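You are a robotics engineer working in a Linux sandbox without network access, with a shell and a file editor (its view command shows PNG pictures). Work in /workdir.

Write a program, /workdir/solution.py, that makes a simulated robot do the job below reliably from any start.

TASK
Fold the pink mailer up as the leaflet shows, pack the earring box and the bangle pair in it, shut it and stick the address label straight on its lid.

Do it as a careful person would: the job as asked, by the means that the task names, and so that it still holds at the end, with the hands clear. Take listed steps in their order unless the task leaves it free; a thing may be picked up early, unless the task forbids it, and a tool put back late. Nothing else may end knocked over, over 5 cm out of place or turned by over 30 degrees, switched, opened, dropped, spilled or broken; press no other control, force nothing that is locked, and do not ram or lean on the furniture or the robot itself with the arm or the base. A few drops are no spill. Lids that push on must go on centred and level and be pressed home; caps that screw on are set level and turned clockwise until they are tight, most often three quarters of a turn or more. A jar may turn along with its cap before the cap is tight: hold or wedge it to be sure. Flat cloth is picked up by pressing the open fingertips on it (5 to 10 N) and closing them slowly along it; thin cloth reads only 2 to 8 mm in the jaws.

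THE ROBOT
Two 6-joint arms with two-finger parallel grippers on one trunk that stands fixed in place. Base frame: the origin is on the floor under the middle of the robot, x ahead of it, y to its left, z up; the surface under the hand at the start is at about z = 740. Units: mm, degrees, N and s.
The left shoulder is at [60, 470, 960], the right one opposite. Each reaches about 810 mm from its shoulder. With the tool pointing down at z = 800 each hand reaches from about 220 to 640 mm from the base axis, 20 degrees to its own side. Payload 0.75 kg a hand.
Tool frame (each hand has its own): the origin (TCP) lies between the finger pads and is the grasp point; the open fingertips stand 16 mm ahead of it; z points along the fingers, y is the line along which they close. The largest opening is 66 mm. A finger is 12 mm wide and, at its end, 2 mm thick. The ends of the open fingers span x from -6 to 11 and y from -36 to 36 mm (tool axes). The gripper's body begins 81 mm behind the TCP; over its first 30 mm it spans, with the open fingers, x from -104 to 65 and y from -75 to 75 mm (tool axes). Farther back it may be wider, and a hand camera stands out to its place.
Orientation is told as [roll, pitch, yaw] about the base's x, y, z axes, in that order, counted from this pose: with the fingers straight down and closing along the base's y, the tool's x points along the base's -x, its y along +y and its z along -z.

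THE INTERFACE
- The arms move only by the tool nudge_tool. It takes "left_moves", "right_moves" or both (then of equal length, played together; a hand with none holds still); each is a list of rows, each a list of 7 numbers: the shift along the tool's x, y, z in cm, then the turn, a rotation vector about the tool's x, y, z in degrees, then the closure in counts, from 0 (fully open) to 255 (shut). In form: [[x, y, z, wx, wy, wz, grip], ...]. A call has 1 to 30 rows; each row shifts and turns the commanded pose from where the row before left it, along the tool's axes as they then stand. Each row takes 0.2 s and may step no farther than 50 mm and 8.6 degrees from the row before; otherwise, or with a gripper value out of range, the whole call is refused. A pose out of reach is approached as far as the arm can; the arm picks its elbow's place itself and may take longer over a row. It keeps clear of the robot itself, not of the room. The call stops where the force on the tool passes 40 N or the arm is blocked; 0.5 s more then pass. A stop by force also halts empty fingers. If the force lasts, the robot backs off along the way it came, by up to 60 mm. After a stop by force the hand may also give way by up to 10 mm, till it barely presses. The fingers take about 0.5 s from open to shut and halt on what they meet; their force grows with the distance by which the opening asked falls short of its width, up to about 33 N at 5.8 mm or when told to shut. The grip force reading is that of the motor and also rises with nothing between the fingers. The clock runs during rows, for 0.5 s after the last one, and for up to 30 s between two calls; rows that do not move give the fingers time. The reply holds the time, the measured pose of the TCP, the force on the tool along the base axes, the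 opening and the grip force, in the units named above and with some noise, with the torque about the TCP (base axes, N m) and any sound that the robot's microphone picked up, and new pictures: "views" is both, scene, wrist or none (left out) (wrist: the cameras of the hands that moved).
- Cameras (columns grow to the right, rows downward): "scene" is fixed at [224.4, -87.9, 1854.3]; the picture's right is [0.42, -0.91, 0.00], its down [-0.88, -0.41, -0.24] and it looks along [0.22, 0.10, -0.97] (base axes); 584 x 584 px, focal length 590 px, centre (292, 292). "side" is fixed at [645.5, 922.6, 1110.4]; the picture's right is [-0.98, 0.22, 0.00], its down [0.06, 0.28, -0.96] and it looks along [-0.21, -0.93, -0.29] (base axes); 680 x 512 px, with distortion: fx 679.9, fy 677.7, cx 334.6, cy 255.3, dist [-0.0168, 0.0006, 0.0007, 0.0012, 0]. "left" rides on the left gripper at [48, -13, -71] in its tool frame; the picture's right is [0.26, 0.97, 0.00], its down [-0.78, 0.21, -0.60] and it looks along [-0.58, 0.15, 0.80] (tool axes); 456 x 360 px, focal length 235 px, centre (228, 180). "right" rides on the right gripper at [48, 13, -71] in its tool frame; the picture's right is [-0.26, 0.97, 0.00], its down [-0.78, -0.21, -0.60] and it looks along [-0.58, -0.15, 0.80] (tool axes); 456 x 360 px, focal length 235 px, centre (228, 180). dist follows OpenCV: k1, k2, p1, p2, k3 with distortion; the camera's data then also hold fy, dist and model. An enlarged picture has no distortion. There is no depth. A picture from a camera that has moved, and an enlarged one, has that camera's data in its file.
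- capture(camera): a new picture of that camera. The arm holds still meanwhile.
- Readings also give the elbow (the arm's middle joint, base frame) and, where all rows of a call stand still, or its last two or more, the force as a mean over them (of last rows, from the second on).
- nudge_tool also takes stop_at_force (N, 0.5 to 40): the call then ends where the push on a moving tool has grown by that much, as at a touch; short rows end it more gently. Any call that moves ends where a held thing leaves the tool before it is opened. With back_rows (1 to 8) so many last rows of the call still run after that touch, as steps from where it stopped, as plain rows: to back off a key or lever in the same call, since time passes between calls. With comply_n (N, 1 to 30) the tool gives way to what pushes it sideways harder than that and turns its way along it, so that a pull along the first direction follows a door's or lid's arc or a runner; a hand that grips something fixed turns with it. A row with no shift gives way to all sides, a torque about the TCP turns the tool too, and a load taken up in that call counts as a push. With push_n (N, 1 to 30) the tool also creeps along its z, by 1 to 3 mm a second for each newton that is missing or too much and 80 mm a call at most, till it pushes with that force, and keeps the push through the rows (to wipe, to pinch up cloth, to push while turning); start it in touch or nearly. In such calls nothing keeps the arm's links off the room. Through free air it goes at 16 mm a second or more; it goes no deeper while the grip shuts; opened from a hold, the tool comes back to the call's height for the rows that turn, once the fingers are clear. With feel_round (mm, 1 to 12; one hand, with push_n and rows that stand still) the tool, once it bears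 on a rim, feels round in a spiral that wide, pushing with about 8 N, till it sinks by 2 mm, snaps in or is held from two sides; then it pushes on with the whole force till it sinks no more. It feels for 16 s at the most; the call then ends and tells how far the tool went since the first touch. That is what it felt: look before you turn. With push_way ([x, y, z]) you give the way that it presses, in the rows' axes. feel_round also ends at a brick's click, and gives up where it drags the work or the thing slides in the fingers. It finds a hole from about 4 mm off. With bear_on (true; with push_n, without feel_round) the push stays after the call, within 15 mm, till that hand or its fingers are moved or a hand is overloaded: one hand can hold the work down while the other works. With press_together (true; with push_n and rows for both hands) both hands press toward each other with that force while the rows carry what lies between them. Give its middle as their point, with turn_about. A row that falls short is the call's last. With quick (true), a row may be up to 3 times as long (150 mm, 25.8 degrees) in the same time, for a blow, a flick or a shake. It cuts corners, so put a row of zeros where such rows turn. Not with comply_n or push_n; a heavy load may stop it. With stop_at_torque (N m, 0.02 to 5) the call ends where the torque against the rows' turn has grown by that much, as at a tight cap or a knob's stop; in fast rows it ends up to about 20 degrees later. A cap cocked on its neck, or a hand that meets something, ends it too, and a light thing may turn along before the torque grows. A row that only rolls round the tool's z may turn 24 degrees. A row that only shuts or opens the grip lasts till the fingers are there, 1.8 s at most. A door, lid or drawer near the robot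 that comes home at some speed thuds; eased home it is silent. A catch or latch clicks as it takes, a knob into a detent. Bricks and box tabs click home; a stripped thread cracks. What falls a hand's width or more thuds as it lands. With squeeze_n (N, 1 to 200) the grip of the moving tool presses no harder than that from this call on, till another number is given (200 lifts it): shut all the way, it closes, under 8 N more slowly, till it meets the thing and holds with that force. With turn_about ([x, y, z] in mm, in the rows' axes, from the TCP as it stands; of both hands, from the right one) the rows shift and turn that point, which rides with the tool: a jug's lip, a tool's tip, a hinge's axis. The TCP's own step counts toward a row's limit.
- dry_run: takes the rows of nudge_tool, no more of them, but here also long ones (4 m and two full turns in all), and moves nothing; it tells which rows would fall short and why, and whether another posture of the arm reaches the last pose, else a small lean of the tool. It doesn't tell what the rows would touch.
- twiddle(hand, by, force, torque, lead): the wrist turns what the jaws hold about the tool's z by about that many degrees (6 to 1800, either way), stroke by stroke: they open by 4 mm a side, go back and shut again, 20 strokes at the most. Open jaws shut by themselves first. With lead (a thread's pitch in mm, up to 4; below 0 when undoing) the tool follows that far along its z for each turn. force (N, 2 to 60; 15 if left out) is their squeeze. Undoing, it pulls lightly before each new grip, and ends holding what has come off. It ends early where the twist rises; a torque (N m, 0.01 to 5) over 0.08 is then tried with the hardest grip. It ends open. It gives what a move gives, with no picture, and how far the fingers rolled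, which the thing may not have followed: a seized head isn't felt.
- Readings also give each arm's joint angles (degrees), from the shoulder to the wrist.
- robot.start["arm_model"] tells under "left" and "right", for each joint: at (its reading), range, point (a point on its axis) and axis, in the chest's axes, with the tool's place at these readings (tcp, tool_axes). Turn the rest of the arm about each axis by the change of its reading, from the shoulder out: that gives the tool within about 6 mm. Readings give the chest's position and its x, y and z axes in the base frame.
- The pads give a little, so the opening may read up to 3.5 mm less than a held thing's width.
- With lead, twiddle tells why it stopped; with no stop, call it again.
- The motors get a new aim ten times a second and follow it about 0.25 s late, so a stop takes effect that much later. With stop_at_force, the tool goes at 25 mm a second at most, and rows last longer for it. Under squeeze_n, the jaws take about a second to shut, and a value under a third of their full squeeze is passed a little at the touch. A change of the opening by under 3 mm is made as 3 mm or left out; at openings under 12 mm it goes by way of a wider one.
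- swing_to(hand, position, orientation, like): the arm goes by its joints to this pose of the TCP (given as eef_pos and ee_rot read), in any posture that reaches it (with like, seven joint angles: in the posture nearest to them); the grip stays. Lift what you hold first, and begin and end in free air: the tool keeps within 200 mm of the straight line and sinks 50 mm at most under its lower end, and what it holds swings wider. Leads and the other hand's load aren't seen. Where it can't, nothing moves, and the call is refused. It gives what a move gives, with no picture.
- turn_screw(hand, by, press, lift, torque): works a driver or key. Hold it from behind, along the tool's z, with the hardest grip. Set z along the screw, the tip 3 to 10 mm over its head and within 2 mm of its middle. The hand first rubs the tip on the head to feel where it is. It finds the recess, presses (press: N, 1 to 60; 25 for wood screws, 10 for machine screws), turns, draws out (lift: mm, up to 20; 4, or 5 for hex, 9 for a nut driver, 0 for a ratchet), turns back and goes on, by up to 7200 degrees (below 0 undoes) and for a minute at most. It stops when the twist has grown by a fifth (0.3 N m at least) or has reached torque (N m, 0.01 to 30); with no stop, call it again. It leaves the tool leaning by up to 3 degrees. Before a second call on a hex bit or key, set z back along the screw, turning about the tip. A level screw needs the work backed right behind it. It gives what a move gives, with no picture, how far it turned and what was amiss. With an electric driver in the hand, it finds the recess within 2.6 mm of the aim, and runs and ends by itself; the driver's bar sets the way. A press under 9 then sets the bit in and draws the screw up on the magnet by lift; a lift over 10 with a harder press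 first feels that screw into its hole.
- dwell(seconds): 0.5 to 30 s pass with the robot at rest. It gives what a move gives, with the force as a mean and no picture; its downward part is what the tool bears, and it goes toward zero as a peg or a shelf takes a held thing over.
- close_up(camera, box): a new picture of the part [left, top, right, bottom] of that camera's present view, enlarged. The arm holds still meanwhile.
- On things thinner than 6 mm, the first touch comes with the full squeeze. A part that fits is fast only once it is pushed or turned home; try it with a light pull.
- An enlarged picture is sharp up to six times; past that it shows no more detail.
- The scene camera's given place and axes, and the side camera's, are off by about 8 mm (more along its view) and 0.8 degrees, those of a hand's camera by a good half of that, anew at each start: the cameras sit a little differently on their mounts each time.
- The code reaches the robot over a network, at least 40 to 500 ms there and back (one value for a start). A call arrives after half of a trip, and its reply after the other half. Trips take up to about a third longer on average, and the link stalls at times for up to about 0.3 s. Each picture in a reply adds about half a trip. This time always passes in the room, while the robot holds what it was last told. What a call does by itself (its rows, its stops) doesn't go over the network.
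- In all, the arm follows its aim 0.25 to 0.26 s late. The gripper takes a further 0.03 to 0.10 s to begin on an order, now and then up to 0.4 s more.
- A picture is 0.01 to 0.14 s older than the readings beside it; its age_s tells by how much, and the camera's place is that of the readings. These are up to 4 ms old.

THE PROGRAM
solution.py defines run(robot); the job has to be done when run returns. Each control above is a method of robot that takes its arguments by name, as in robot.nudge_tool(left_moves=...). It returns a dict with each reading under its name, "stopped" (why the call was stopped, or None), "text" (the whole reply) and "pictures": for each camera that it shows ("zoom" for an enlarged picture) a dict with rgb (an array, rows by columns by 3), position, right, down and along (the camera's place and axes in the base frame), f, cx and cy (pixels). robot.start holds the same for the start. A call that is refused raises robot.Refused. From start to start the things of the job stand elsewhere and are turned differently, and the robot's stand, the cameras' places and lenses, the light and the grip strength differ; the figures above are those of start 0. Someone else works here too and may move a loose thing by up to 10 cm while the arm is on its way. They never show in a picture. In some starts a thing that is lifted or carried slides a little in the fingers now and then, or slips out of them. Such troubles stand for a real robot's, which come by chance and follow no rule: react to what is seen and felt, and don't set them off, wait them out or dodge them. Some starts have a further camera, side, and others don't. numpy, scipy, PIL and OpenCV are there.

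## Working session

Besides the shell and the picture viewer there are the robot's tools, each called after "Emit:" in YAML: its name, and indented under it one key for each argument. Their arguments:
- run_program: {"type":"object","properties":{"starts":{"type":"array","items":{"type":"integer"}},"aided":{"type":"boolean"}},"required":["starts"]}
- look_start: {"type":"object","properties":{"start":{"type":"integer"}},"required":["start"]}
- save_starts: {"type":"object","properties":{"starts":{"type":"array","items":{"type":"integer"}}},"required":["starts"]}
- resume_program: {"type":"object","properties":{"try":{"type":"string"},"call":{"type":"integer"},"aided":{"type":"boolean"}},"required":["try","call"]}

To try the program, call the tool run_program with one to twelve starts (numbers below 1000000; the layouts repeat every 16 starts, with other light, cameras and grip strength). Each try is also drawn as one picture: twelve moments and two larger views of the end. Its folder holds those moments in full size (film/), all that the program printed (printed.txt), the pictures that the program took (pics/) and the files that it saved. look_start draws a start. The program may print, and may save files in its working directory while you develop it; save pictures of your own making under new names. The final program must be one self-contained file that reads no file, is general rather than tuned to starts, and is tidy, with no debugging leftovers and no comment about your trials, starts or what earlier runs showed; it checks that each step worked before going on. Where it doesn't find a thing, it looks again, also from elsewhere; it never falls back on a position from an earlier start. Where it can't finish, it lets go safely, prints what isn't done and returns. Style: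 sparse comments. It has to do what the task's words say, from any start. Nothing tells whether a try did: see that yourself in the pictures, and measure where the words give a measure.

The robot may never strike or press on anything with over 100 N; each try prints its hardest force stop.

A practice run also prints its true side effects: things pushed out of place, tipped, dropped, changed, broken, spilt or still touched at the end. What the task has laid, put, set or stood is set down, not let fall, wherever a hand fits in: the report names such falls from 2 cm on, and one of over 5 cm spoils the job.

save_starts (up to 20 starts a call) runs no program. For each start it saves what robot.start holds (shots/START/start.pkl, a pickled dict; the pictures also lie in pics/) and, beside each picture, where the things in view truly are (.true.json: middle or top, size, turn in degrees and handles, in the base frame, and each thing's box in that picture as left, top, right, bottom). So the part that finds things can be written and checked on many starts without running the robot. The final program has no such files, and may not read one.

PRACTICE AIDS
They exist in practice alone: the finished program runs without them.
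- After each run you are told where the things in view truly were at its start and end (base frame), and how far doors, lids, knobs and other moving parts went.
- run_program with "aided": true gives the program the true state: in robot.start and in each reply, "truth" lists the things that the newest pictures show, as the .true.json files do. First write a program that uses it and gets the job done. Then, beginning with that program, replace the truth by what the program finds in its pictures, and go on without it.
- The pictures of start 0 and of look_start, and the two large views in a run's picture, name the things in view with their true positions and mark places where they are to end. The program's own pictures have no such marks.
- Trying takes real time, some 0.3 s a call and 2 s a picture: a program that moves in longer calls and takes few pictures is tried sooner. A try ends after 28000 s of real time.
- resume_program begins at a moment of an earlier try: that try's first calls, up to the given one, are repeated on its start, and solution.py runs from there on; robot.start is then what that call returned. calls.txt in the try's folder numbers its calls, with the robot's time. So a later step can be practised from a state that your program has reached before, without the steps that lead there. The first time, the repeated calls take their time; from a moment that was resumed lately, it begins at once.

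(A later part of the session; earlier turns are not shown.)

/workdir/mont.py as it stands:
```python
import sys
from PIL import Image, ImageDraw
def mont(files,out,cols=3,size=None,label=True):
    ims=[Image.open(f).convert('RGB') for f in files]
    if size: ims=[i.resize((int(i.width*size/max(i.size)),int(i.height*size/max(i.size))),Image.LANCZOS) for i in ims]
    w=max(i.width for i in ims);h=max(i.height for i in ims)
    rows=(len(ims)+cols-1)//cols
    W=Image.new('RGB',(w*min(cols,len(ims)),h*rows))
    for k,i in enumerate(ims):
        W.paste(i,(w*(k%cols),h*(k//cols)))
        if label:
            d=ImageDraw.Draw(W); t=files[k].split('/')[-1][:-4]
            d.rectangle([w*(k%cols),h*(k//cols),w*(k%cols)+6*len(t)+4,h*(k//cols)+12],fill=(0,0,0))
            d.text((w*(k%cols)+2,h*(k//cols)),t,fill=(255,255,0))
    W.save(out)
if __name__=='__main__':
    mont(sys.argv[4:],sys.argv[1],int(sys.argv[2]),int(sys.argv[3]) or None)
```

```bash
cd /workdir && cat src/e_job.py src/z_main.py
```

```text
# ---------------------------------------------------------------- the job

GOODS = EARRING_BOX, BANGLES
LEANING = axes([0, sind(16), -cosd(16)], Y)

Grip = namedtuple("Grip", "point gap width turns x")
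GRIPS = {EARRING_BOX.name: Grip(point=[0, 2, 5], gap=OPEN, width=49, turns=90, x=17),
         BANGLES.name: Grip(point=[28.3, 2, 8], gap=28, width=4, turns=15, x=-29.5)}


def holding(shape, place, gap):
    """The grip on one of the goods: the jaws along the place's x, and leaning away from an open lid behind it."""
    return Pose(place.at(GRIPS[shape.name].point), place.R @ LEANING, gap)


def pinching(label, gap):
    """The grip from the right on the label's near corner."""
    return Pose(label.at(PINCH), label.R @ axes(slope(10, 12), -Y), gap)


class Job:
    def __init__(self, rig):
        self.rig = rig
        self.left, self.right = self.hands = [Hand(self, arm) for arm in rig.arms]
        self.mailer = Mailer(350, 0, -90)
        self.places = {}
        self.board = self.feeder = None

    def steps(self):
        left, right = self.hands
        return [("find the things", self.survey),
                ("fold the back wall up", self.raise_wall, "back", 305),
                ("fold the front wall up", self.raise_wall, "front", 360),
                ("lock the left side wall", self.fold_side, left, right),
                ("lock the right side wall", self.fold_side, right, left),
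                ("pack the earring box", self.pack, EARRING_BOX),
                ("pack the bangle pair", self.pack, BANGLES),
                ("fold the lid's right wing", self.fold_right_wing),
                ("shut the lid", self.shut),
                ("lay the label on the lid", self.lay_label),
                ("press the label down", self.press_label)]

    def clear(self):
        for hand in self.hands:
            for _ in range(3):
                try:
                    hand.clear()
                    break
                except Trouble:
                    hand.taken_at = None

    def attempt(self, step, *arguments):
        """Do a step; after trouble, clear the hands and begin it again."""
        for tries_left in (2, 1, 0):
            try:
                return step(*arguments)
            except Trouble:
                note('TROUBLE', traceback.format_exc()[-700:])
                self.clear()
                if not tries_left:
                    raise

    # ---- looking

    def views(self, hand):
        """Pictures of the table on a hand's side, from ever other places."""
        for x, y in ((280, 510), (230, 280), (430, 400)):
            hand.approach(Pose(np.array([x, y * hand.arm.side, 1020.0]), DOWN, OPEN))
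            yield self.rig.overview()
            yield self.rig.look(hand.arm)

    def find(self, shape):
        hand, z = (self.right, FEEDER) if shape is LABEL else (self.left, BOARD)
        for camera in self.views(hand):
            place = find_shape(camera, shape, z)
            if place:
                self.places[shape.name] = place
                return place
        raise Trouble(f"the {shape.name} is not to be seen")

    def close_look(self, shape, place, reach):
        """A shape's place near the given one, by the enlarged scene picture; or None."""
        seen, share = locate_shape(self.rig.overview(place.at(rectangle(70, -70, 70))), shape, place, reach)
        note('close', shape.name, place.own(seen.p), f'{seen.yaw - place.yaw:.1f} s={share:.2f}'); truth_note(self, NCALL[0] - 1)
        return seen if share > 0.55 else None

    def look(self, spans=None, reach=12.0):
        """Find the mailer again, and how far these creases stand folded."""
        def zoom(mailer):
            corners = [(x, y, z) for x in (-230, 230) for y, z in ((-130, 0), (100, 0), (60, 230))]
            return self.rig.overview(mailer.at(corners + [(-100, 290, 0), (100, 290, 0)] * (mailer.folds["back"] < 45)))

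        mailer, share = locate_mailer(zoom(self.mailer), self.mailer, spans, reach)
        if share < 0.45:
            found = find_mailer(self.rig.overview(), self.mailer)
            if found and (norm(found.p - mailer.p) > 6 or abs(wrap(found.yaw - mailer.yaw)) > 4):
                mailer, share = max((mailer, share), locate_mailer(zoom(found), found, spans), key=lambda fit: fit[1])
        self.seen(mailer, spans, share)
        if share < 0.18:
            raise Trouble("the mailer is not to be seen")
        self.mailer = mailer
        return mailer.folds

    def survey(self):
        """Find the blank, calibrate the arms and cameras on it, and find what stands beside it."""
        rig = self.rig
        parked = {arm: arm.joints(Pose(np.array([280.0, 510 * arm.side, 1020]), DOWN, OPEN), 1) for arm in rig.arms}
        for arm, q in parked.items():
            rig.swing(arm, q)
        scene = rig.overview()
        blank = find_mailer(scene, self.mailer) or next(filter(None, (
            find_mailer(camera, self.mailer) for hand in self.hands for camera in self.views(hand))), None)
        if not blank:
            raise Trouble("the flat mailer is not to be seen")
        sights = []
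        for arm in rig.arms:
            for roll, pitch, yaw, height in [(0, 0, 0, 160), (30, 0, 60, 130), (0, 0, 60, 150), (0, -25, 0, 140),
                                             (0, 0, -60, 150), (30, 0, -30, 130), (40, 0, 0, 110)]:
                R = Rotation.from_euler("xyz", [-arm.side * roll, pitch, -arm.side * yaw], degrees=True).as_matrix() @ DOWN
                gaze = R @ arm.mount[0][:, 2]
                try:
                    q = arm.joints(Pose(blank.at([0, 25, height]) - 0.45 * height * (gaze / -gaze[2] + Z), R, OPEN))
                except Trouble:
                    continue
                rig.travel({arm: (q, OPEN)})
                camera, count = locate_hand_camera(rig.look(arm), blank)
                note('sight', count)
                if count > 60:
                    sights.append((arm, arm.q, camera))
            rig.travel({arm: (parked[arm], OPEN)})
        scene = rig.overview()
        later = find_mailer(scene, blank)
        if not later or norm(later.p - blank.p) > 8 or min(sum(seer is arm for seer, *_ in sights) for arm in rig.arms) < 3:
            raise Trouble("the hands' cameras did not see the blank lie still")
        self.mailer = calibrate(rig.arms, blank, sights)
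        rig.scene = locate_camera(scene, self.mailer, (16, 12, 8, 5, 3, 2), (8, 0.8))[0]
        box, bangles = (self.find(shape).p for shape in GOODS)
        board = Place(*(box + bangles)[:2] / 2, atand(*(box - bangles)[1::-1]))
        self.board = board.at(rim(rectangle(100, -60, 60))[0])
        self.feeder = self.find(LABEL).at(rim(rectangle(60, -5, 110))[0])
        note('survey', [a.offset for a in rig.arms], [(k, v.p, round(v.yaw)) for k, v in self.places.items()]); self.look()

    # ---- folding

    def lane(self, x, wish, left, right):
        """The y nearest to the wish where the mailer, at x, has this much room on either side for a hand."""
        def room(points, wide, band):
            return np.where(abs(points[:, 0] - x) < band, wide, 140 if self.mailer.folds["back"] < 45 else 0)

        goods = np.array([self.places[shape.name].p for shape in GOODS if not self.packed(shape)]).reshape(-1, 3)
        low = (self.feeder[:, 1] + room(self.feeder, right, right / 3)).max()
        high = np.r_[self.board[:, 1] - room(self.board, left, 65), goods[:, 1] - room(goods, left + 70, 160)].min()
        return np.clip(wish, low, high) if low < high else (low + high) / 2

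    def drag(self, x, y):
        """Slide the blank square to the robot, to this place, under two fingertips."""
        for _ in range(5):
            old = self.mailer
            by = np.array([x - old.x, y - old.y, wrap(-90 - old.yaw)])
            if abs(by[0]) < 8 and abs(by[1]) < 8 and abs(by[2]) < 3:
                return
            by *= min(1, 40 / max(abs(by[2]), 1))
            out, back = (75, np.clip(370 - (old.x + x) / 2, -20, 90)) if old.folds["back"] < 45 else (160, 0)

            def tips(share, z, force=0):
                place = old.moved(1.1 * share * by)
                poses = {self.rig.left: Pose(place.at([-out, back, z]), axes([0, -cosd(58), -sind(58)], -X), 0),
                         self.rig.right: Pose(place.at([out, back, z]), axes([0, cosd(85), -sind(85)], Y), 0)}
                return {arm: arm.pressing(pose, -force * Z) if force else pose for arm, pose in poses.items()}

            self.rig.travel({hand.arm: (hand.prepare([tips(0, 70)[hand.arm]]), 0) for hand in self.hands})
            self.rig.move(tips(0, 8), step=12)
            self.rig.move(tips(0, 3, 4), step=3)
            way = [tips(share, 3, 4) for share in (0.25, 0.5, 0.75, 1)]
            self.rig.move({arm: [poses[arm] for poses in way] for arm in self.rig.arms}, step=8)
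            self.mailer = old.moved(by)
            self.rig.move({arm: shifted(arm.here, 50 * Z)._replace(gap=0) for arm in self.rig.arms}, step=14)
            self.rig.travel({hand.arm: (hand.aside(hand.arm.q_goal), 0) for hand in self.hands})
            self.look(reach=30)
        raise Trouble("the blank does not slide into place")

    def fold(self, crease, move, least, expected, spans):
        """Repeat a move till the crease is seen to stay folded by at least this angle."""
        for _ in range(3):
            if self.mailer.folds[crease] < least:
                before = self.mailer = self.mailer.folded({})
                move()
                self.mailer = self.mailer.folded({crease: expected})
                self.look(spans)
                if norm(self.mailer.p - before.p) > 25:
                    raise Trouble("the mailer has shifted")
        if self.mailer.folds[crease] < least:
            raise Trouble("a crease does not stay folded")

    def raise_wall(self, name, x):
        spans = {name: (0, 125)}
        if self.look(spans)[name] < 30:
            self.drag(x, self.lane(x, -20, 242, 234))
        self.right.hold_flap()
        self.fold(name, lambda: self.left.raise_wall(name), 84, 88, spans)
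        self.right.withdraw(110)

    def fold_ears(self, hand):
        ears = {1: ("back ear", hand.s), -1: ("front ear", hand.s)}
        spans = {"back": (60, 100)} | dict.fromkeys(ears.values(), (-30, 130))
        self.look(spans)
        for _ in range(4):
            open_ends = [end for end, ear in ears.items() if self.mailer.folds[ear] < 74]
            if not open_ends:
                return
            for end in open_ends:
                hand.fold_ear(end)
                self.mailer = self.mailer.folded({ears[end]: 85})
            hand.withdraw(0)
            if self.look(spans)["back"] < 82:
                hand.nudge_back_wall()
                self.mailer = self.mailer.folded({"back": 87})
        raise Trouble("the ears do not stay folded in")

    def fold_side(self, hand, holder):
        def flap(outer, top, inner):
            return {("outer", hand.s): outer, ("top", hand.s): top, ("inner", hand.s): inner}

        self.look()
        holder.hold_front()
        if self.mailer.folds["outer", hand.s] == 0:
            holder.slide(self.lane(360, -20, 242, 234) if hand is self.left else self.lane(360, 20, 110, 318))
            self.fold_ears(hand)
            self.mark("ears" + hand.arm.name[0])
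            if not hand.lift_side():
                raise Trouble("the side flap was missed")
            self.mailer = self.mailer.folded(flap(35, 5, 20))
        if self.mailer.y * hand.s > 95:
            hand.withdraw(0)
            holder.slide(80 * hand.s)
            self.look()
        self.mark("lifted" + hand.arm.name[0])
        if not hand.roll_side():
            raise Trouble("the side wall's tab does not click home")
        self.mailer = self.mailer.folded(flap(90, 80, 100) | dict.fromkeys(
            ["back", "front", ("back ear", hand.s), ("front ear", hand.s)], 89.5))
        holder.let_go()

    # ---- packing

    def packed(self, shape):
        return self.mailer.folds["front"] > 45 and (abs(self.mailer.own(self.places[shape.name].p)[:2]) < [55, 32]).all()

    def best_grip(self, shape):
        """The thing's place, turned to that of its like sides by which the left hand takes it most easily."""
        arm, place, grip = self.left.arm, self.places[shape.name], GRIPS[shape.name]
        last = arm.joints(holding(shape, self.mailer, 0), 1)
        others = [self.places[other.name].p for other in GOODS if other is not shape]

        def cost(turned):
            pose = holding(shape, turned, 0)
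            try:
                joints = [arm.joints(behind(pose, back), 1) for back in (0, 65)]
            except Trouble:
                return np.inf
            room = cdist([pose.p + side * grip.gap / 2 * pose.R[:, 1] for side in (1, -1)], others).min()
            return abs(joints[0] - last)[5] + 20 * max(12 - min(map(arm.slack, joints)), 0) + 10 * max(55 - room, 0)

        return min((Place(place.x, place.y, place.yaw + more, place.z) for more in range(0, 360, grip.turns)), key=cost)

    def take(self, shape):
        """Close in on one of the goods and grip it if it is seen to lie where it was; tells whether it is held."""
        hand, arm, grip = self.left, self.left.arm, GRIPS[shape.name]
        expected = self.best_grip(shape)
        hand.approach(behind(holding(shape, expected, OPEN), 65), holding(shape, self.mailer, 0))
        place = find_shape(self.rig.look(arm), shape, BOARD - 5, 10)
        note('seen', shape.name, place and (place.p - expected.p, round(wrap(place.yaw - expected.yaw, 90)), round(place.z)), TRUTH.get(shape.name, {}).get('centre'))
        self.places[shape.name] = place or self.find(shape)
        if not place or norm((place.p - expected.p)[:2]) > 14:
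            return False
        pose = holding(shape, self.best_grip(shape), grip.gap)
        hand.move(behind(pose, 28), 10)
        self.rig.settle(arm)
        hand.move(pose)
        if arm.miss[2] < 5:
            hand.move(pose._replace(gap=0), rest=7, squeeze_n=20)
            self.peek("gripped", ("left",))
            if abs(arm.width - grip.width) < 3.5:
                hand.taken_at = pose._replace(gap=0)
                return True
        hand.move([pose, behind(pose, 65)], 10, squeeze_n=200)
        return False

    def put(self, shape):
        """Carry what the left hand holds into the mailer, set it down and look where it lies."""
        hand, arm, grip = self.left, self.left.arm, GRIPS[shape.name]
        down = holding(shape, Place(*self.mailer.at([grip.x, 6, 0])[:2], self.mailer.yaw, TABLE + CARD), 0)
        high = shifted(down, self.mailer.R @ [0, -8, 88])
        try:
            hand.move([arm.goal._replace(p=np.r_[arm.goal.p[:2], high.p[2]]), high], 12)
            hand.move(shifted(down, 10 * Z), 8)
            self.rig.settle(arm)
            hand.move(shifted(down, -1.5 * Z), 3)
        finally:
            if arm.width < grip.width - 3.5:
                hand.taken_at = None
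        self.peek("down", ("left",))
        if arm.miss[2] > 12:
            raise Trouble(f"the {shape.name} does not go down into the mailer")
        loose = shifted(down, self.mailer.R @ [-4 * (shape is BANGLES), 0, 0])._replace(gap=grip.width + 9)
        hand.move(loose, 3, rest=2, squeeze_n=200)
        hand.taken_at = None
        hand.move([shifted(loose, 30 * Z), shifted(loose, 65 * Z), high._replace(gap=OPEN)], 8)
        self.look_in(shape)

    def look_in(self, shape):
        """With the left hand over the mailer, see where one of the goods lies."""
        place = find_shape(self.rig.look(self.left.arm), shape, TABLE + CARD)
        note('lies', shape.name, place and (self.mailer.own(place.p), round(wrap(place.yaw - self.mailer.yaw, 90))), self.mailer.own(TRUTH.get(shape.name, {}).get('centre', [0, 0, 0]))); truth_note(self, NCALL[0] - 1)
        if place:
            self.places[shape.name] = place
        else:
            self.left.withdraw(110)
            self.find(shape)

    def push_aside(self, shape):
        """Push the earring box to the mailer's right end."""
        def tips(x, z, gap=0):
            return Pose(self.mailer.at([max(x - 33, -46), np.clip(y, -8, 10), z]), self.mailer.R @ LEANING, gap)

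        x, y, _ = self.mailer.own(self.places[shape.name].p)
        self.left.approach(tips(x - 9, 95))
        self.left.move(tips(x - 9, 9), 10)
        self.left.move(tips(38, 9), 3)
        self.left.move([tips(30, 9), tips(30, 70), tips(45, 95, OPEN)], 10)
        self.look_in(shape)

    def pack(self, shape):
        self.look({"lid": (-20, 40)})
        for _ in range(6):
            if not self.packed(shape):
                if self.take(shape):
                    self.put(shape)
            elif shape is EARRING_BOX and self.mailer.own(self.places[shape.name].p)[0] < 32:
                self.push_aside(shape)
            else:
                return self.left.withdraw(110 if self.left.arm.goal.p[2] < TABLE + 110 else 0)
        raise Trouble(f"the {shape.name} is not in the mailer")

    # ---- shutting and labelling

    def fold_right_wing(self):
        spans = {"lid": (-20, 60), ("wing", 1): (-10, 130)}
        self.look(spans)
        y = self.lane(360, max(self.mailer.y, 10), 100, 350)
        if y > self.mailer.y + 15:
            self.left.hold_front()
            self.left.slide(y)
            self.left.let_go()
            self.look(spans)
        self.left.hold_side()
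        self.fold(("wing", 1), self.right.fold_wing, 85, 92, spans)
        self.left.let_go()

    def shut(self):
        spans = {"lid": (-20, 100), "tuck": (-10, 110)}
        self.look(spans)
        self.right.hold_side()
        if self.mailer.folds["lid"] < 60:
            self.fold("tuck", self.left.crease_tuck, 35, 58, spans)
            self.mark("tuck")
            self.fold(("wing", -1), self.left.fold_wing, 85, 92, spans | {("wing", -1): (-10, 130)})
            self.mark("wing")
        self.fold("lid", self.left.tuck_in, 76, 90, spans)
        self.mailer = self.mailer.folded({"lid": 91, "tuck": 89})
        self.right.let_go()

    def on_lid(self, z):
        """The label's place on the lid, at this height over the table."""
        return Place(*self.mailer.at([22, 0, 0])[:2], self.mailer.yaw, TABLE + z)

    def dab(self, x, y, gap, down=85):
        """The left hand's poses for pressing on this point of the label's place."""
        tips = self.left.pose(self.mailer.own(self.on_lid(64).at([x, y, 1])) * [-1, 1, 1], slope(down), Y, gap)
        return [shifted(tips, 8 * Z), tips, self.left.pressing(tips, -7 * Z)]

    def take_label(self):
        """Pinch the label where it overhangs its feeder, and draw it off."""
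        hand, place = self.right, self.find(LABEL)
        hand.approach(shifted(behind(pinching(place, 26), 45), 65 * Z), pinching(place, 0), pinching(self.on_lid(80), 0))
        hand.move(behind(pinching(place, 26), 40), 10)
        place = self.close_look(LABEL, place, 10)
        if not place:
            raise Trouble("the label is not where it was")
        hand.move(behind(pinching(place, 26), 20))
        self.rig.settle(hand.arm)
        hand.move(pinching(place, 26))
        self.rig.settle(hand.arm)
        hand.move(pinching(place, 0), 3, rest=3)
        self.peek("pinched", (place,))
        hand.taken_at = pinching(place, 0)
        hand.move(shifted(pinching(place, 0), place.R @ [0, -12, 3]), 2)
        hand.move(shifted(pinching(place, 0), place.R @ [0, -30, 30]), 3)
        return place

    def lay_label(self):
        """Hold the label straight over the lid, tack its far end down and slip the fingers off it."""
        hand, arm = self.right, self.right.arm
        self.look()
        feeder = self.take_label()
        aim = goal = self.on_lid(98)
        hand.move(shifted(pinching(aim, 0), 15 * Z), 12)
        if self.close_look(LABEL, feeder, 10):
            hand.taken_at = None
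            raise Trouble("the label stays on its feeder")
        self.look()
        aim = goal = self.on_lid(98)
        for _ in range(4):
            hand.move(pinching(aim, 0), 8)
            self.rig.settle(arm)
            seen = self.close_look(HELD_LABEL, goal, 10) or self.close_look(HELD_LABEL, goal, 20)
            if not seen or norm(seen.p - goal.p) < 2.5 and abs(seen.yaw - goal.yaw) < 1:
                break
            aim = Place(*(aim.p + goal.p - seen.p)[:2], aim.yaw + goal.yaw - seen.yaw, aim.z)
        low = shifted(pinching(aim, 0), -14 * Z)
        above, *touch = self.dab(-4, 24, 0, 72)
        self.left.approach(shifted(above, 70 * Z))
        self.rig.move({arm: low, self.left.arm: shifted(above, 10 * Z)}, step=10)
        low = shifted(low, self.mailer.R @ [0, 2, -3])
        self.rig.move({arm: low, self.left.arm: touch}, step=3, rest=3)
        hand.taken_at = None
        self.peek("tacked", ("right",))
        loose = shifted(low._replace(gap=14), 6 * Z)
        hand.move(loose, 3, rest=2)
        hand.move(behind(loose, 25), 2)
        hand.withdraw(30)
        self.left.withdraw(60)

    def press_label(self):
        for gap in (34, 0):
            self.look()
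            dabs = [self.dab(0, y, gap) for y in (14, 0, -14, -28, 28)]
            self.left.approach(shifted(dabs[0][0], 50 * Z))
            for above, *touch in dabs:
                self.left.move([above, *touch, touch[-1], touch[-1], above], 5)
            self.left.withdraw(60)
        self.look()
        seen = self.close_look(LABEL, self.on_lid(64), 12)
        self.peek("end", (self.on_lid(64),))
        if not seen or abs(seen.yaw - self.mailer.yaw) > 5:
            raise Trouble("the label is not seen to lie straight on the lid")


def run(robot):
    job = Job(Rig(robot))
    steps = job.steps()
    for k, (_, *step) in enumerate(steps):
        try:
            job.attempt(*step)
        except Trouble as trouble:
            print(f"Stopped, because {trouble}. Not done: {'; '.join(name for name, *_ in steps[k:])}.")
            return
    print("The mailer is folded, packed, shut and labelled.")
```

```bash
cd /workdir && cat src/b_mailer.py src/c_things.py
```

```text
# ---------------------------------------------------------------- the mailer's shape

def both_halves(half):
    return half + [(-x, y) for x, y in half[::-1]]


def blank_panels():
    """Each panel's parent, a point and the way of its crease, and its outline on the flat blank.

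    The mailer's own axes: x to its right, y to its back, z up from the table under the floor's middle.
    """
    ear = [(80, 54.5), (122.8, 54.5), (126.9, 58.6), (126.9, 96.4), (102, 110.7), (80, 112.2)]
    wing = [(72.4, 116.8), (80.8, 117.6), (89.5, 121.3), (98.7, 127), (107.9, 135.5), (116.6, 145.7),
            (125.6, 158.8), (125.6, 188.3), (72.4, 207.2)]
    panels = {
        "floor": (None, (0, 0), X, both_halves([(83.3, -51.5), (83.3, 51.5)])),
        "front": ("floor", (0, -51.5), -X,
                  both_halves([(0.01, -103.5), (7.6, -106.6), (10.7, -114.2), (80, -114.2), (80, -51.5)])),
        "back": ("floor", (0, 51.5), X, both_halves([(80, 51.5), (80, 114.6)])),
        "lid": ("back", (0, 114.6), X, both_halves([(72.4, 114.6), (72.4, 214.3)])),
        "tuck": ("lid", (0, 214.3), X,
                 both_halves([(67.2, 214.3), (67.2, 248.5), (65.5, 257), (61.2, 264), (54.3, 268.5), (44.6, 270.7)])),
    }
    for s in (1, -1):
        sided = {
            "outer": ("floor", 83.3, [(83.3, -51.5), (89, -52.8), (146.2, -52.8), (146.2, 52.8), (89, 52.8), (83.3, 51.5)]),
            "top": (("outer", s), 146.2, [(146.2, -48.7), (153.2, -48.7), (153.2, 48.7), (146.2, 48.7)]),
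            "inner": (("top", s), 153.2, [(153.2, -48.7), (213.2, -45.8), (213.2, -10.2), (216, -8.5), (216, 8.5),
                                          (213.2, 10.2), (213.2, 45.8), (153.2, 48.7)]),
            "front ear": ("front", 80, [(x, -y) for x, y in ear[::-1]]),
            "back ear": ("back", 80, ear),
            "wing": ("lid", 72.4, wing),
        }
        for name, (parent, crease, outline) in sided.items():
            panels[name, s] = (parent, (s * crease, 0), -s * Y, [(s * x, y) for x, y in outline[::s]])
    return {name: (parent, np.array([*point, CARD / 2]), way, np.array(outline, float))
            for name, (parent, point, way, outline) in panels.items()}


PANELS = blank_panels()
SLOTS = [np.array([(x - 2.3, -10.8), (x - 2.3, 10.8), (x + 2.3, 10.8), (x + 2.3, -10.8)]) for x in (76.5, -76.5)]


def flat_cells():
    """The blank in cells of 1 mm that hold their panel's number from 1; cell [i, j] is at x = j - 230, y = i - 130."""
    cells = np.zeros((420, 460), np.uint8)
    for number, (*_, outline) in enumerate(PANELS.values(), 1):
        cv2.fillPoly(cells, [np.int32(np.round((outline + [230, 130]) * 16))], number, shift=4)
    return cv2.fillPoly(cells, [np.int32(slot + [230.5, 130.5]) for slot in SLOTS], 0)


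def panel_edges(spacing=4.0):
    """Points along the panels' outlines on the flat blank, the edges' ways, their panels and which edges are cut."""
    edges = []
    for number, (name, (parent, _, _, outline)) in enumerate(PANELS.items()):
        joined = [np.float32(panel[3]) for other, panel in PANELS.items() if other == parent or panel[0] == name]
        for ring in [outline] + (SLOTS if name == "floor" else []):
            for a, b in zip(ring, np.roll(ring, -1, 0)):
                count = int(norm(b - a) / spacing)
                for t in (np.arange(count) + 0.5) / count:
                    point = a + t * (b - a)
                    cut = all(cv2.pointPolygonTest(other, tuple(point), True) < -0.3 for other in joined)
                    edges.append(([*point, CARD / 2], [*unit(b - a), 0], number, cut))
    return map(np.array, zip(*edges))


CELLS = flat_cells()
EDGE_POINTS, EDGE_WAYS, EDGE_PANELS, EDGE_CUT = panel_edges()


class Place:
    """Where a thing stands and how it is turned."""

    z = TABLE

    def __init__(self, x, y, yaw, z=TABLE):
        self.x, self.y, self.yaw, self.z = x, y, yaw, z
        self.R = spin(Z, yaw)

    @property
    def p(self):
        return np.array([self.x, self.y, self.z])

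    def at(self, points):
        return np.asarray(points, float) @ self.R.T + self.p

    def own(self, points):
        return (np.asarray(points, float) - self.p) @ self.R


class Mailer(Place):
    """Where the mailer stands and how far each crease is folded."""

    def __init__(self, x, y, yaw, folds=None):
        super().__init__(x, y, yaw)
        self.folds = dict.fromkeys(PANELS, 0.0) | (folds or {})

    def folded(self, folds):
        return Mailer(self.x, self.y, self.yaw, self.folds | folds)

    def moved(self, by, creases=()):
        """Shifted and turned by the first three numbers, and with these creases folded on by the others."""
        folds = {name: self.folds[name] + more for name, more in zip(creases, by[3:])}
        return Mailer(self.x + by[0], self.y + by[1], self.yaw + by[2], self.folds | folds)

    def lid_hinge(self):
        """The middle of the lid's crease in the mailer's axes, and the lid's angle from the back."""
        back = self.folds["back"]
        return np.array([0, 51.5 + 63.1 * cosd(back), CARD / 2 + 63.1 * sind(back)]), back + self.folds["lid"]

    def frames(self):
        """For each panel, the turn and shift that take the flat blank's points to the base frame."""
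        found = {None: (self.R, self.at([0, 0, 0]))}
        for name, (parent, point, way, _) in PANELS.items():
            R, p = found[parent]
            fold = spin(way, self.folds[name])
            found[name] = R @ fold, p + R @ (point - fold @ point)
        return [np.array(part) for part in zip(*(found[name] for name in PANELS))]

    def edges(self, eye):
        """Edge points and ways with the pink on their left as the eye sees them: of the near faces, then the far."""
        R, p = (part[EDGE_PANELS] for part in self.frames())
        points = np.einsum("nij,nj->ni", R, EDGE_POINTS) + p
        face = np.sign(((eye - points) * R[:, :, 2]).sum(1))[:, None]
        ways, half = face * np.einsum("nij,nj->ni", R, EDGE_WAYS), face * CARD / 2 * R[:, :, 2]
        return np.vstack([points + half, points - half]), np.vstack([ways, -ways])

    def depth(self, eye, points):
        """The share of the way from the eye to each point at which card is first met."""
        R, p = self.frames()
        start = np.einsum("kji,kj->ki", R, eye - p)[:, None]
        way = (points - eye) @ R
        share = (CARD / 2 - start[..., 2]) / way[..., 2]
        cell = np.clip(np.round(start + share[..., None] * way)[..., :2] + [230, 130], 0, [459, 419]).astype(int)
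        met = CELLS[cell[..., 1], cell[..., 0]] == np.arange(1, len(PANELS) + 1)[:, None]
        return np.where(met & (share > 0), share, np.inf).min(0)

    def showing(self, eye):
        """At which edge points the eye sees pink give way to the room or to the pale cut of the card."""
        (near, far), (ways, _) = (np.split(part, 2) for part in self.edges(eye))
        out = np.cross(ways, eye - near)
        out /= np.linalg.norm(out, axis=1)[:, None]
        cut = EDGE_CUT & (((far - near) * out).sum(1) > 1.2)
        clear = 1 - 6 / np.linalg.norm(near - eye, axis=1)
        over, before, beyond = (self.depth(eye, at) for at in ((near + far) / 2 + 0.7 * out, near - out, far + 2 * out))
        return np.r_[np.isfinite(before) & (cut | np.isinf(beyond)), np.isfinite(beyond) & cut] & np.tile(over > clear, 2)


def hanging_on(creases):
    """Which edge points move with these creases."""
    moving = set(creases)
    for name, (parent, *_) in PANELS.items():
        if parent in moving:
            moving.add(name)
    return np.tile(np.array([name in moving for name in PANELS])[EDGE_PANELS], 2)


# ---------------------------------------------------------------- seeing the mailer

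CELL = 4.0


def sample(image, pixels, outside=np.nan):
    pixels = np.clip(pixels - 0.5, -9, 9999).astype(np.float32)
    return cv2.remap(image, pixels[..., 0], pixels[..., 1], cv2.INTER_LINEAR,
                     borderMode=cv2.BORDER_CONSTANT, borderValue=[outside] * 3)


def smooth(rgb, sigma=0.7):
    return cv2.GaussianBlur(rgb.astype(np.float32), (0, 0), sigma)


def log_colours(rgb):
    return np.moveaxis(np.log(smooth(rgb) + 12), -1, 0)


def search(camera, image, z, pattern, reach, yaws, method=cv2.TM_CCORR):
    """How well a pattern(x, y) fits the image at best, laid on the level plane at z, and where."""
    xs, ys = np.arange(-220.0, 980, CELL), np.arange(-780.0, 780, CELL)
    grid = np.dstack([*np.meshgrid(xs, ys), np.full((len(ys), len(xs)), z)])
    level = sample(np.float32(image), camera.project(grid), 0)
    cells = int(reach / CELL)
    j, i = np.meshgrid(*[CELL * np.arange(-cells, cells + 1)] * 2)
    best = (-np.inf,)
    for yaw in yaws:
        turned = np.float32(pattern(i * sind(yaw) + j * cosd(yaw), i * cosd(yaw) - j * sind(yaw)))
        _, score, _, place = cv2.minMaxLoc(cv2.matchTemplate(level, turned, method))
        best = max(best, (score, yaw, place))
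    score, yaw, (column, row) = best
    return score, Place(xs[column + cells], ys[row + cells], wrap(yaw), z)


def find_mailer(camera, mailer):
    """The mailer, folded as it is and seen about as at its last place, anywhere in the picture; or None."""
    cells = np.zeros((700, 700), np.uint8)
    for R, p, (*_, outline) in zip(*mailer.frames(), PANELS.values()):
        shadow = mailer.own(camera.cast(camera.project(outline @ R[:, :2].T + p), TABLE))
        cv2.fillPoly(cells, [np.int32(shadow[:, :2] + 350)], 1)
    shape = np.float32(2.5 * cells - 1.5 * cv2.dilate(cells, np.ones((29, 29), np.uint8)))
    r, g, b = log_colours(camera.rgb)
    pink = np.where(camera.rgb.max(2) > 95, np.clip((r + b - 2 * g - 0.05) / 0.12, -1, 1), 0)
    turns = 180 if mailer.folds["back"] < 45 else 45
    score, place = search(camera, pink, TABLE, lambda x, y: sample(shape, np.dstack([x, y]) + 350.5, 0), 288,
                          mailer.yaw + np.arange(-turns, turns, 3))
    return Mailer(place.x, place.y, place.yaw, mailer.folds) if score * CELL ** 2 > 0.3 * cells.sum() else None


def pink_image(rgb):
    """Pinkness for finding edges, with gaps where the dark robot is in the way."""
    image = smooth(rgb) @ np.float32([1, -2, 1])
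    dark = cv2.morphologyEx(np.uint8(rgb.max(2) < 75), cv2.MORPH_OPEN, np.ones((5, 5)))
    image[cv2.dilate(dark, np.ones((5, 5))) > 0] = np.nan
    return image


def edge_falls(camera, image, points, ways, reach):
    """Each edge point's pixel and way out, steps along that way, and how much the image falls off at each."""
    pixels = camera.project(points)
    along = camera.project(points + 0.2 * ways) - pixels
    out = np.column_stack([-along[:, 1], along[:, 0]]) / np.maximum(np.hypot(*along.T), 1e-9)[:, None]
    steps = np.arange(-reach - 1.5, reach + 1.6, 0.25)
    values = sample(image, pixels[:, None] + out[:, None] * steps[:, None])
    return pixels, out, steps[4:-4], values[:, :-8] - values[:, 8:]


def seek_edges(camera, image, points, ways, reach, least=16):
    """For each point of an outline, the nearby pixel where the image falls off outward, and the way out."""
    pixels, out, steps, fall = edge_falls(camera, image, points, ways, reach)
    fall = np.nan_to_num(fall)
    at, most = fall.argmax(1), fall.max(1)
    share = np.clip(fall - 0.6 * most[:, None], 0, None) * (abs(steps - steps[at, None]) < 2)
    offset = share @ steps / np.maximum(share.sum(1), 1e-9)
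    return pixels + out * offset[:, None], out, (most > least) & (at > 0) & (at < len(steps) - 1)


def fit_edges(view, image, shown, doubt, reaches):
    """The numbers x for which view(x), a camera with edge points and ways, fits the image, and which points fit."""
    x = np.zeros(len(doubt))
    for reach in reaches:
        camera, points, ways = view(x)
        chosen = np.flatnonzero(shown(x))
        targets, out, ok = seek_edges(camera, image, points[chosen], ways[chosen], reach)

        def misses(x):
            camera, points, _ = view(x)
            return np.r_[((camera.project(points[chosen]) - targets) * out).sum(1)[ok], x / doubt]

        miss = misses(x)
        slope = np.column_stack([(misses(x + 0.01 * way) - miss) / 0.01 for way in np.eye(len(x))])
        fit = least_squares(lambda new: miss + slope @ (new - x), x, lambda _: slope.copy(), (-2 * doubt, 2 * doubt),
                            loss="cauchy", f_scale=max(0.4, reach / 6), x_scale=doubt)
        x = fit.x
    return x, chosen[ok][abs(fit.fun[:-len(x)]) < reach / 3]


def locate_camera(camera, mailer, reaches, doubt=(30, 6)):
    """The camera's pose that fits the mailer's outline, and how many of its points fit."""
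    edges, shown = mailer.edges(camera.p), mailer.showing(camera.p)
    x, fitting = fit_edges(lambda x: (camera.moved(x), *edges), pink_image(camera.rgb), lambda _: shown,
                           np.repeat(doubt, 3), reaches)
    return camera.moved(x), len(fitting)


def likeness(camera, image, mailer, chosen):
    """How well the picture bears out these of the mailer's edge points; those that it shows at one place count as one."""
    shown = chosen & mailer.showing(camera.p)
    if not shown.any():
        return 0.0
    points, ways = mailer.edges(camera.p)
    pixels, out, _, fall = edge_falls(camera, image, points[shown], ways[shown], 1.0)
    places = np.hstack([pixels * norm(camera.p - mailer.at([0, 0, 0])) / camera.f, 3 * out])
    crowd = np.clip(1 - cdist(places, places) / 4, 0, 1).sum(1)
    return np.nansum((np.clip(fall.max(1) / 25, 0, 1) - 0.4) / crowd)


def locate_mailer(camera, mailer, spans=None, reach=12.0):
    """The mailer's place, and the folds of some creases within their spans; also the share of its edges that fit."""
    spans = spans or {}
    creases = [name for name in PANELS if name in spans]
    image, eye = pink_image(camera.rgb), camera.p
    scale = camera.f / norm(eye - mailer.at([0, 0, 0]))

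    def refined(start, free, chosen, reach):
        x, fitting = fit_edges(lambda x: (camera, *start.moved(x, free).edges(eye)), image,
                               lambda x: chosen & start.moved(x, free).showing(eye),
                               np.r_[reach, reach, reach / 2, [2] * len(free)],
                               np.maximum(scale * np.geomspace(reach, 1.8, 2 + int(reach / 4)), 2))
        return start.moved(x, free), fitting

    mailer, fitting = refined(mailer, [], ~hanging_on(creases), reach)
    for k, name in enumerate(creases):
        chosen = ~hanging_on(creases[k + 1:])
        expected = mailer.folds[name]
        step = 0.7 if name in ("back", "lid") else 1.5
        mailer = max((mailer.folded({name: fold}) for fold in np.arange(*spans[name], step)),
                     key=lambda m: likeness(camera, image, m, chosen) - 0.03 * abs(m.folds[name] - expected))
    if creases:
        mailer, fitting = refined(mailer, creases, True, 2.5)
    in_view = np.isfinite(sample(image, camera.project(mailer.edges(eye)[0][None, mailer.showing(eye)])))
    return mailer, len(fitting) / max(in_view.sum(), 60)


def locate_hand_camera(camera, mailer):
    tries = [locate_camera(camera.moved(np.r_[0, 0, 0, lean]), mailer, (25, 18, 12, 8, 5, 3))
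             for lean in (0 * X, 3.5 * X, -3.5 * X, 3.5 * Y, -3.5 * Y, 4 * Z, -4 * Z)]
    return locate_camera(max(tries, key=lambda t: t[1])[0], mailer, (3, 2))


def calibrate(arms, mailer, sights):
    """Fit the joints' offsets, the cameras' mounts and the blank's place to (arm, joints, camera) sights."""
    doubt = np.r_[np.tile([0.8, 0.6, 0.6, 2.5, 1.5, 3, 5, 5, 5, 0.3, 0.3, 0.3], len(arms)), 20, 20, 4]

    def unpack(y):
        x = y * doubt
        found = {arm: (v[:6], (turn(v[9:]) @ arm.mount[0], arm.mount[1] + v[6:9]))
                 for arm, v in zip(arms, x[:-3].reshape(-1, 12))}
        return found, Mailer(mailer.x + x[-3], mailer.y + x[-2], mailer.yaw + x[-1])

    def misses(y):
        found, placed = unpack(y)
        rest = []
        for arm, q, camera in sights:
            offset, mount = found[arm]
            p, R = arm.forward(q + offset)
            rest += [(placed.at(mailer.own(camera.p)) - p - R @ mount[1]) / 0.5,
                     turn_of(placed.R @ mailer.R.T @ camera.R @ (R @ mount[0]).T) / 0.12]
        return np.concatenate(rest + [y])

    fit = least_squares(misses, least_squares(misses, np.zeros(len(doubt))).x, loss="soft_l1", f_scale=2)
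    found, placed = unpack(fit.x)
    if np.median(abs(fit.fun[:-len(doubt)])) > 2:
        raise Trouble("the hands' pictures of the blank do not agree")
    for arm, (offset, mount) in found.items():
        arm.offset, arm.mount = offset, mount
        arm.goal = arm.pose_at(arm.q_goal, arm.goal.gap)
    return placed


# ---------------------------------------------------------------- seeing the goods and the label

BOARD = TABLE + 11
FEEDER = TABLE + 75

Shape = namedtuple("Shape", "name corners height tint")


def purple(rgb):
    r, g, b = log_colours(rgb)
    return np.clip(np.minimum(r, b) - g, 0, 0.5) * 200


def teal(rgb):
    r, g, b = log_colours(rgb)
    return np.clip(np.minimum(g, b) - r + 0.2, 0, 0.9) * 110


def white(rgb):
    return smooth(rgb).min(2)


def rectangle(half, near, far):
    return np.array([(-half, near, 0), (half, near, 0), (half, far, 0), (-half, far, 0)], float)


EARRING_BOX = Shape("earring box", rectangle(25, -25, 25), 19, purple)
BANGLES = Shape("bangle pair", np.array([(30.8 * cosd(a), 30.8 * sind(a), 0) for a in range(0, 360, 10)]), 19, teal)
LABEL = Shape("address label", rectangle(25, -35, 35), 0, white)
PINCH = np.array([12, -26, 0])
HELD_LABEL = LABEL._replace(corners=LABEL.corners + np.outer((LABEL.corners - PINCH) @ [0.172, -0.135, 0], Z))


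def rim(corners, spacing=3.0):
    """Points along a closed outline, and its way at each."""
    sides = [(a, b, int(norm(b - a) / spacing)) for a, b in zip(corners, np.roll(corners, -1, 0))]
    pairs = [(a + (k + 0.5) / count * (b - a), unit(b - a)) for a, b, count in sides for k in range(count)]
    return np.array(pairs).transpose(1, 0, 2)


def locate_shape(camera, shape, place, reach, span=0):
    """The place near the given one where the shape's outline fits the picture, and the share of it that fits.

    Its size in the picture may raise or lower it within the span.
    """
    points, ways = rim(shape.corners)
    facing = (np.cross(ways, Z) * (place.own(camera.p) - points)).sum(1) > 0
    points[~facing, 2] += shape.height
    middle = place.at(shape.height / 2 * Z)
    scale = camera.f / norm(camera.p - middle)

    def moved(x):
        p = place.p + [x[0], x[1], 0]
        p = p + x[3] * (camera.p - p - shape.height / 2 * Z)
        return Place(p[0], p[1], place.yaw + x[2], p[2])

    blot = cv2.getStructuringElement(cv2.MORPH_ELLIPSE, [int(2 * scale) * 2 + 1] * 2)
    x, fitting = fit_edges(lambda x: (camera, moved(x).at(points), ways @ moved(x).R.T),
                           cv2.morphologyEx(shape.tint(camera.rgb), cv2.MORPH_CLOSE, blot), lambda _: np.ones(len(points)),
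                           np.array([reach, reach, 2 * reach, 0.06]), np.maximum(scale * np.geomspace(reach, 2.4, 5), 2.5))
    x[3] = np.clip(x[3], *np.array([-span, span]) / abs(camera.p - middle)[2])
    return moved(x), len(fitting) / len(points)


def on_feeder(x, y):
    """The colours of the label on its feeder, seen from above."""
    colours = np.where(((abs(x) < 56) & (y > -4))[..., None], (65, 68, 72), (170, 125, 75))
    return np.where(((abs(x) < 25) & (abs(y) < 35))[..., None], 210, colours)


def find_shape(camera, shape, z, span=0):
    """Where in the picture a shape stands with its foot at z, or within the span of that; or None."""
    if shape is LABEL:
        score, place = search(camera, camera.rgb, z, on_feeder, 56, range(0, 360, 10), cv2.TM_CCOEFF_NORMED)
        seen, yaws = score > 0.6, [place.yaw]
    else:
        score, place = search(camera, shape.tint(camera.rgb) > 55, z + 10, lambda x, y: np.clip(4 - np.hypot(x, y) / 11, 0, 1), 44, [0])
        seen, yaws = score > 15, (0, 30, 60)
    if not seen:
        return None
    place = max((locate_shape(camera, shape, Place(place.x, place.y, yaw, z), 10) for yaw in yaws), key=lambda fit: fit[1])[0]
    place, share = locate_shape(camera, shape, place, 4, span)
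    return place if share > 0.55 else None
```

```bash
cd /workdir && cat mock.py t1.py lay.py show.sh
```

```text
"""kinematic dry run of the job's steps on all layouts"""
from lay import *
import sys
def rect(c,yaw,x0,x1,y0,y1): return Mailer(c[0],c[1],yaw).at([[x0,y0,0],[x1,y0,0],[x1,y1,0],[x0,y1,0]])
def boxes(T):
    b,g,l=T['earring box'],T['bangle pair'],T['address label']
    mid=(np.array(b['centre'])+g['centre'])/2
    return dict(board=(Mailer(mid[0],mid[1],g['yaw']),(-60,60,-100,100,11)),box=(Mailer(*b['centre'][:2],b['yaw']),(-25,25,-25,25,30)),
      bangle=(Mailer(*g['centre'][:2],g['yaw']),(-31,31,-31,31,32)),feeder=(Mailer(*l['centre'][:2],l['yaw']),(-60,60,-5,113,75)),label=(Mailer(*l['centre'][:2],l['yaw']),(-25,25,-35,35,76)))
def corners(B): m,(x0,x1,y0,y1,_)=B; return m.at([[x0,y0,0],[x1,y0,0],[x1,y1,0],[x0,y1,0]])
class MockRig(Rig):
    def setup(self,T): self.B=boxes(T); self.worst={}; self.t=0; self.phase=''; self.trace=[]; self.skip=set(); return self
    def call(self,name,**k): self.t+=k.get('seconds',0.5); return {}
    def rec(self,k,v):
        if v<self.worst.get((self.phase,k),1e9): self.worst[self.phase,k]=v
    def check(self,qs,moving):
        poses={a:a.pose_at(*qs[a]) for a in self.arms}
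        for k,v in clearance(None,poses).items(): self.rec(k,v-(10 if k=='hands' else 0))
        for a in moving:
            q=qs[a][0]; lim=np.minimum(q-a.LOW,a.HIGH-q); self.rec(f'{a.name} J{lim.argmin()+1}',lim.min()+7.5); self.rec(f'{a.name} sing',abs(q[4]))
            self.rec(f'{a.name} reach',(q[2]-11.3)/2)
            P=np.vstack(list(hand_parts(a,poses[a]).values()))
            for k,(m,(x0,x1,y0,y1,h)) in self.B.items():
                if k in self.skip: continue
                u=m.own(P); self.rec(f'{a.name} {k}',np.max([x0-u[:,0],u[:,0]-x1,y0-u[:,1],u[:,1]-y1,u[:,2]-h],0).min())
    def swing(self,arm,q):
        self.t+=4; self.swings=getattr(self,'swings',0)+1; g=arm.goal.gap
        arm.q=q; arm.restart(q); arm.goal=arm.pose_at(q,g)
    def play(self,tracks,**o):
        self.heard+='click'; n=max(map(len,tracks.values())); self.t+=0.2*n+0.7*((n+29)//30)
        for i in list(range(0,n,2))+[n-1]:
            qs={a:tracks[a][min(i,len(tracks[a])-1)] if a in tracks else (a.q_goal,a.goal.gap) for a in self.arms}
            self.check(qs,tracks); self.trace.append((self.phase,{a.name:a.pose_at(*qs[a]) for a in tracks}))
        for a,tr in tracks.items():
            for (q0,_),(q1,_) in zip([(a.q_goal,0)]+tr,tr): self.rec(f'{a.name} jump',25-abs(q1-q0).max())
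            a.q=a.q_goal=tr[-1][0]; a.goal=a.pose_at(*tr[-1]); a.width=max(tr[-1][1],getattr(self,"w",1.9))
def mock(n):
    S=pickle.load(open(f'shots/{n}/start.pkl','rb'))
    class R: start=S
    T=LAY[n]; rig=MockRig(R()).setup(T); job=Job(rig); m=T['pink mailer']; job.mailer=Mailer(*m['centre'][:2],m['yaw'])
    job.look=lambda *a,**k: job.mailer.folds; job.peek=job.mark=lambda *a,**k: None
    for a in rig.arms: rig.swing(a,a.joints(Pose(np.array([280.,510*a.side,1020]),DOWN,OPEN)))
    ring=lambda c: np.vstack([np.linspace(a,b,12) for a,b in zip(c,np.roll(c,-1,0))])
    job.feeder,job.board=ring(corners(rig.B['feeder'])),ring(corners(rig.B['board'])); job.goods=np.array([T[k]['centre'] for k in ('earring box','bangle pair')])
    return job
def report(job,lim=12):
    out={}
    for (ph,k),v in job.rig.worst.items():
        if v<lim: out.setdefault(ph,[]).append(f'{k}={v:.0f}')
    return ' | '.join(f'{p}: '+', '.join(v).replace('left','L').replace('right','R') for p,v in out.items())
from mock import *
import mock as M, off
G=Job.__init__.__globals__
G['note']=G['truth_note']=lambda *a,**k: None
for n in (map(int,sys.argv[1:]) if sys.argv[1:] else range(16)):
    job=mock(n); rig=job.rig; L,R=job.hands; ys=[]; T=LAY[n]
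    for sh in (*GOODS,LABEL): t=T[sh.name]; job.places[sh.name]=Place(*t['centre'][:2],t['yaw'],t['foot_top_z'][0])
    rig.look=lambda arm: None; rig.overview=lambda *a: None
    G['find_shape']=lambda cam,sh,*a: job.places[sh.name]
    def look_in(sh,job=job):
        x=-29 if sh is BANGLES else 36 if job.packed(sh) else 17
        job.places[sh.name]=Place(*job.mailer.at([x,6,0])[:2],-90)
    job.look_in=look_in; cl=[0]
    def close_look(sh,p,r): cl[0]+=1; return None if cl[0]==2 else p
    job.close_look=close_look
    _take=job.take
    def take(sh):
        rig.skip|={'box' if sh is EARRING_BOX else 'bangle'}; rig.w=GRIPS[sh.name].width; s=set(rig.skip); rig.skip|={'board'}; r=_take(sh); return r
    job.take=take
    try:
        for k,(name,f,*a) in list(enumerate(job.steps()))[1:]:
            rig.phase=f's{k}'
            if k==7: rig.skip-={'board'}; rig.w=1.9
            if k==9: rig.skip|={'label'}
            f(*a); ys.append(job.mailer.y)
    except Trouble as e: print('TROUBLE',rig.phase,e,[f.line[:90] for f in traceback.extract_tb(sys.exc_info()[2])[1:4]])
    print(n,np.round(ys)[[i for i in (0,1,2,3,6) if i<len(ys)]],f't={rig.t:.0f} sw={rig.swings}',report(job,9))
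from off import *
import collections
LAY={}
for s in range(16):
    T={}
    for f in glob.glob(f'shots/{s}/pics/*.true.json'):
        for t in json.load(open(f))['things']: T[t['name']]=t
    LAY[s]=T
if __name__=='__main__':
    print(collections.Counter(k for T in LAY.values() for k in T if not k.startswith('pink')))
    W=np.full((4*210,4*300,3),255,np.uint8)
    for s,T in LAY.items():
        ox,oy=(s%4)*300+150,(s//4)*210+205
        px=lambda P:np.int32([(ox-p[1]/4,oy-(p[0]-50)/3.6/1.11) for p in P])
        m=T['pink mailer']; M=Mailer(m['centre'][0],m['centre'][1],m['yaw'])
        for *_,o in PANELS.values(): cv2.polylines(W,[px(M.at(np.c_[o,0*o[:,0]]))],True,(230,60,150))
        for k,t in T.items():
            if 'size' in t and 'centre' in t and not k.startswith('pink'):
                B=Mailer(*t['centre'][:2],t['yaw']); a,b=t['size'][0]/2,t['size'][1]/2
                cv2.polylines(W,[px(B.at([[a,b,0],[-a,b,0],[-a,-b,0],[a,-b,0]]))],True,(0,0,0))
        cv2.line(W,tuple(px([(177,550)])[0]),tuple(px([(177,-550)])[0]),(0,0,255)); cv2.line(W,tuple(px([(177,0)])[0]),tuple(px([(700,0)])[0]),(200,200,200))
        cv2.putText(W,str(s),(ox-140,oy-180),0,.5,(0,0,0))
        print(s,*[f"{k[:7]} {T[k]['centre'][0]:.0f},{T[k]['centre'][1]:.0f},{T[k]['yaw']:.0f} |" for k in ('pink mailer','order board','earring box','bangle pair','address label') if k in T])
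    save('a.png',W)
#!/bin/bash
# show.sh RUN [COLS SIZE PATTERN]
cut -c1-260 runs/$1/notes.txt | sed 's/\["right joints allow[^"]*"\]//; s/\["left joints allow[^"]*"\]//; s/np.float64//; s/array//'
N=$(python3 -c "
import pickle
print(sum(len(e.get('cams',{})) for e in pickle.load(open('runs/$1/log.pkl','rb'))))")
python3 mont.py a.png ${2:-3} ${3:-500} $(ls runs/$1/pics/*.png | grep -v /000_ | sort -V | tail -n $N | grep -E "${4:-.}")
```

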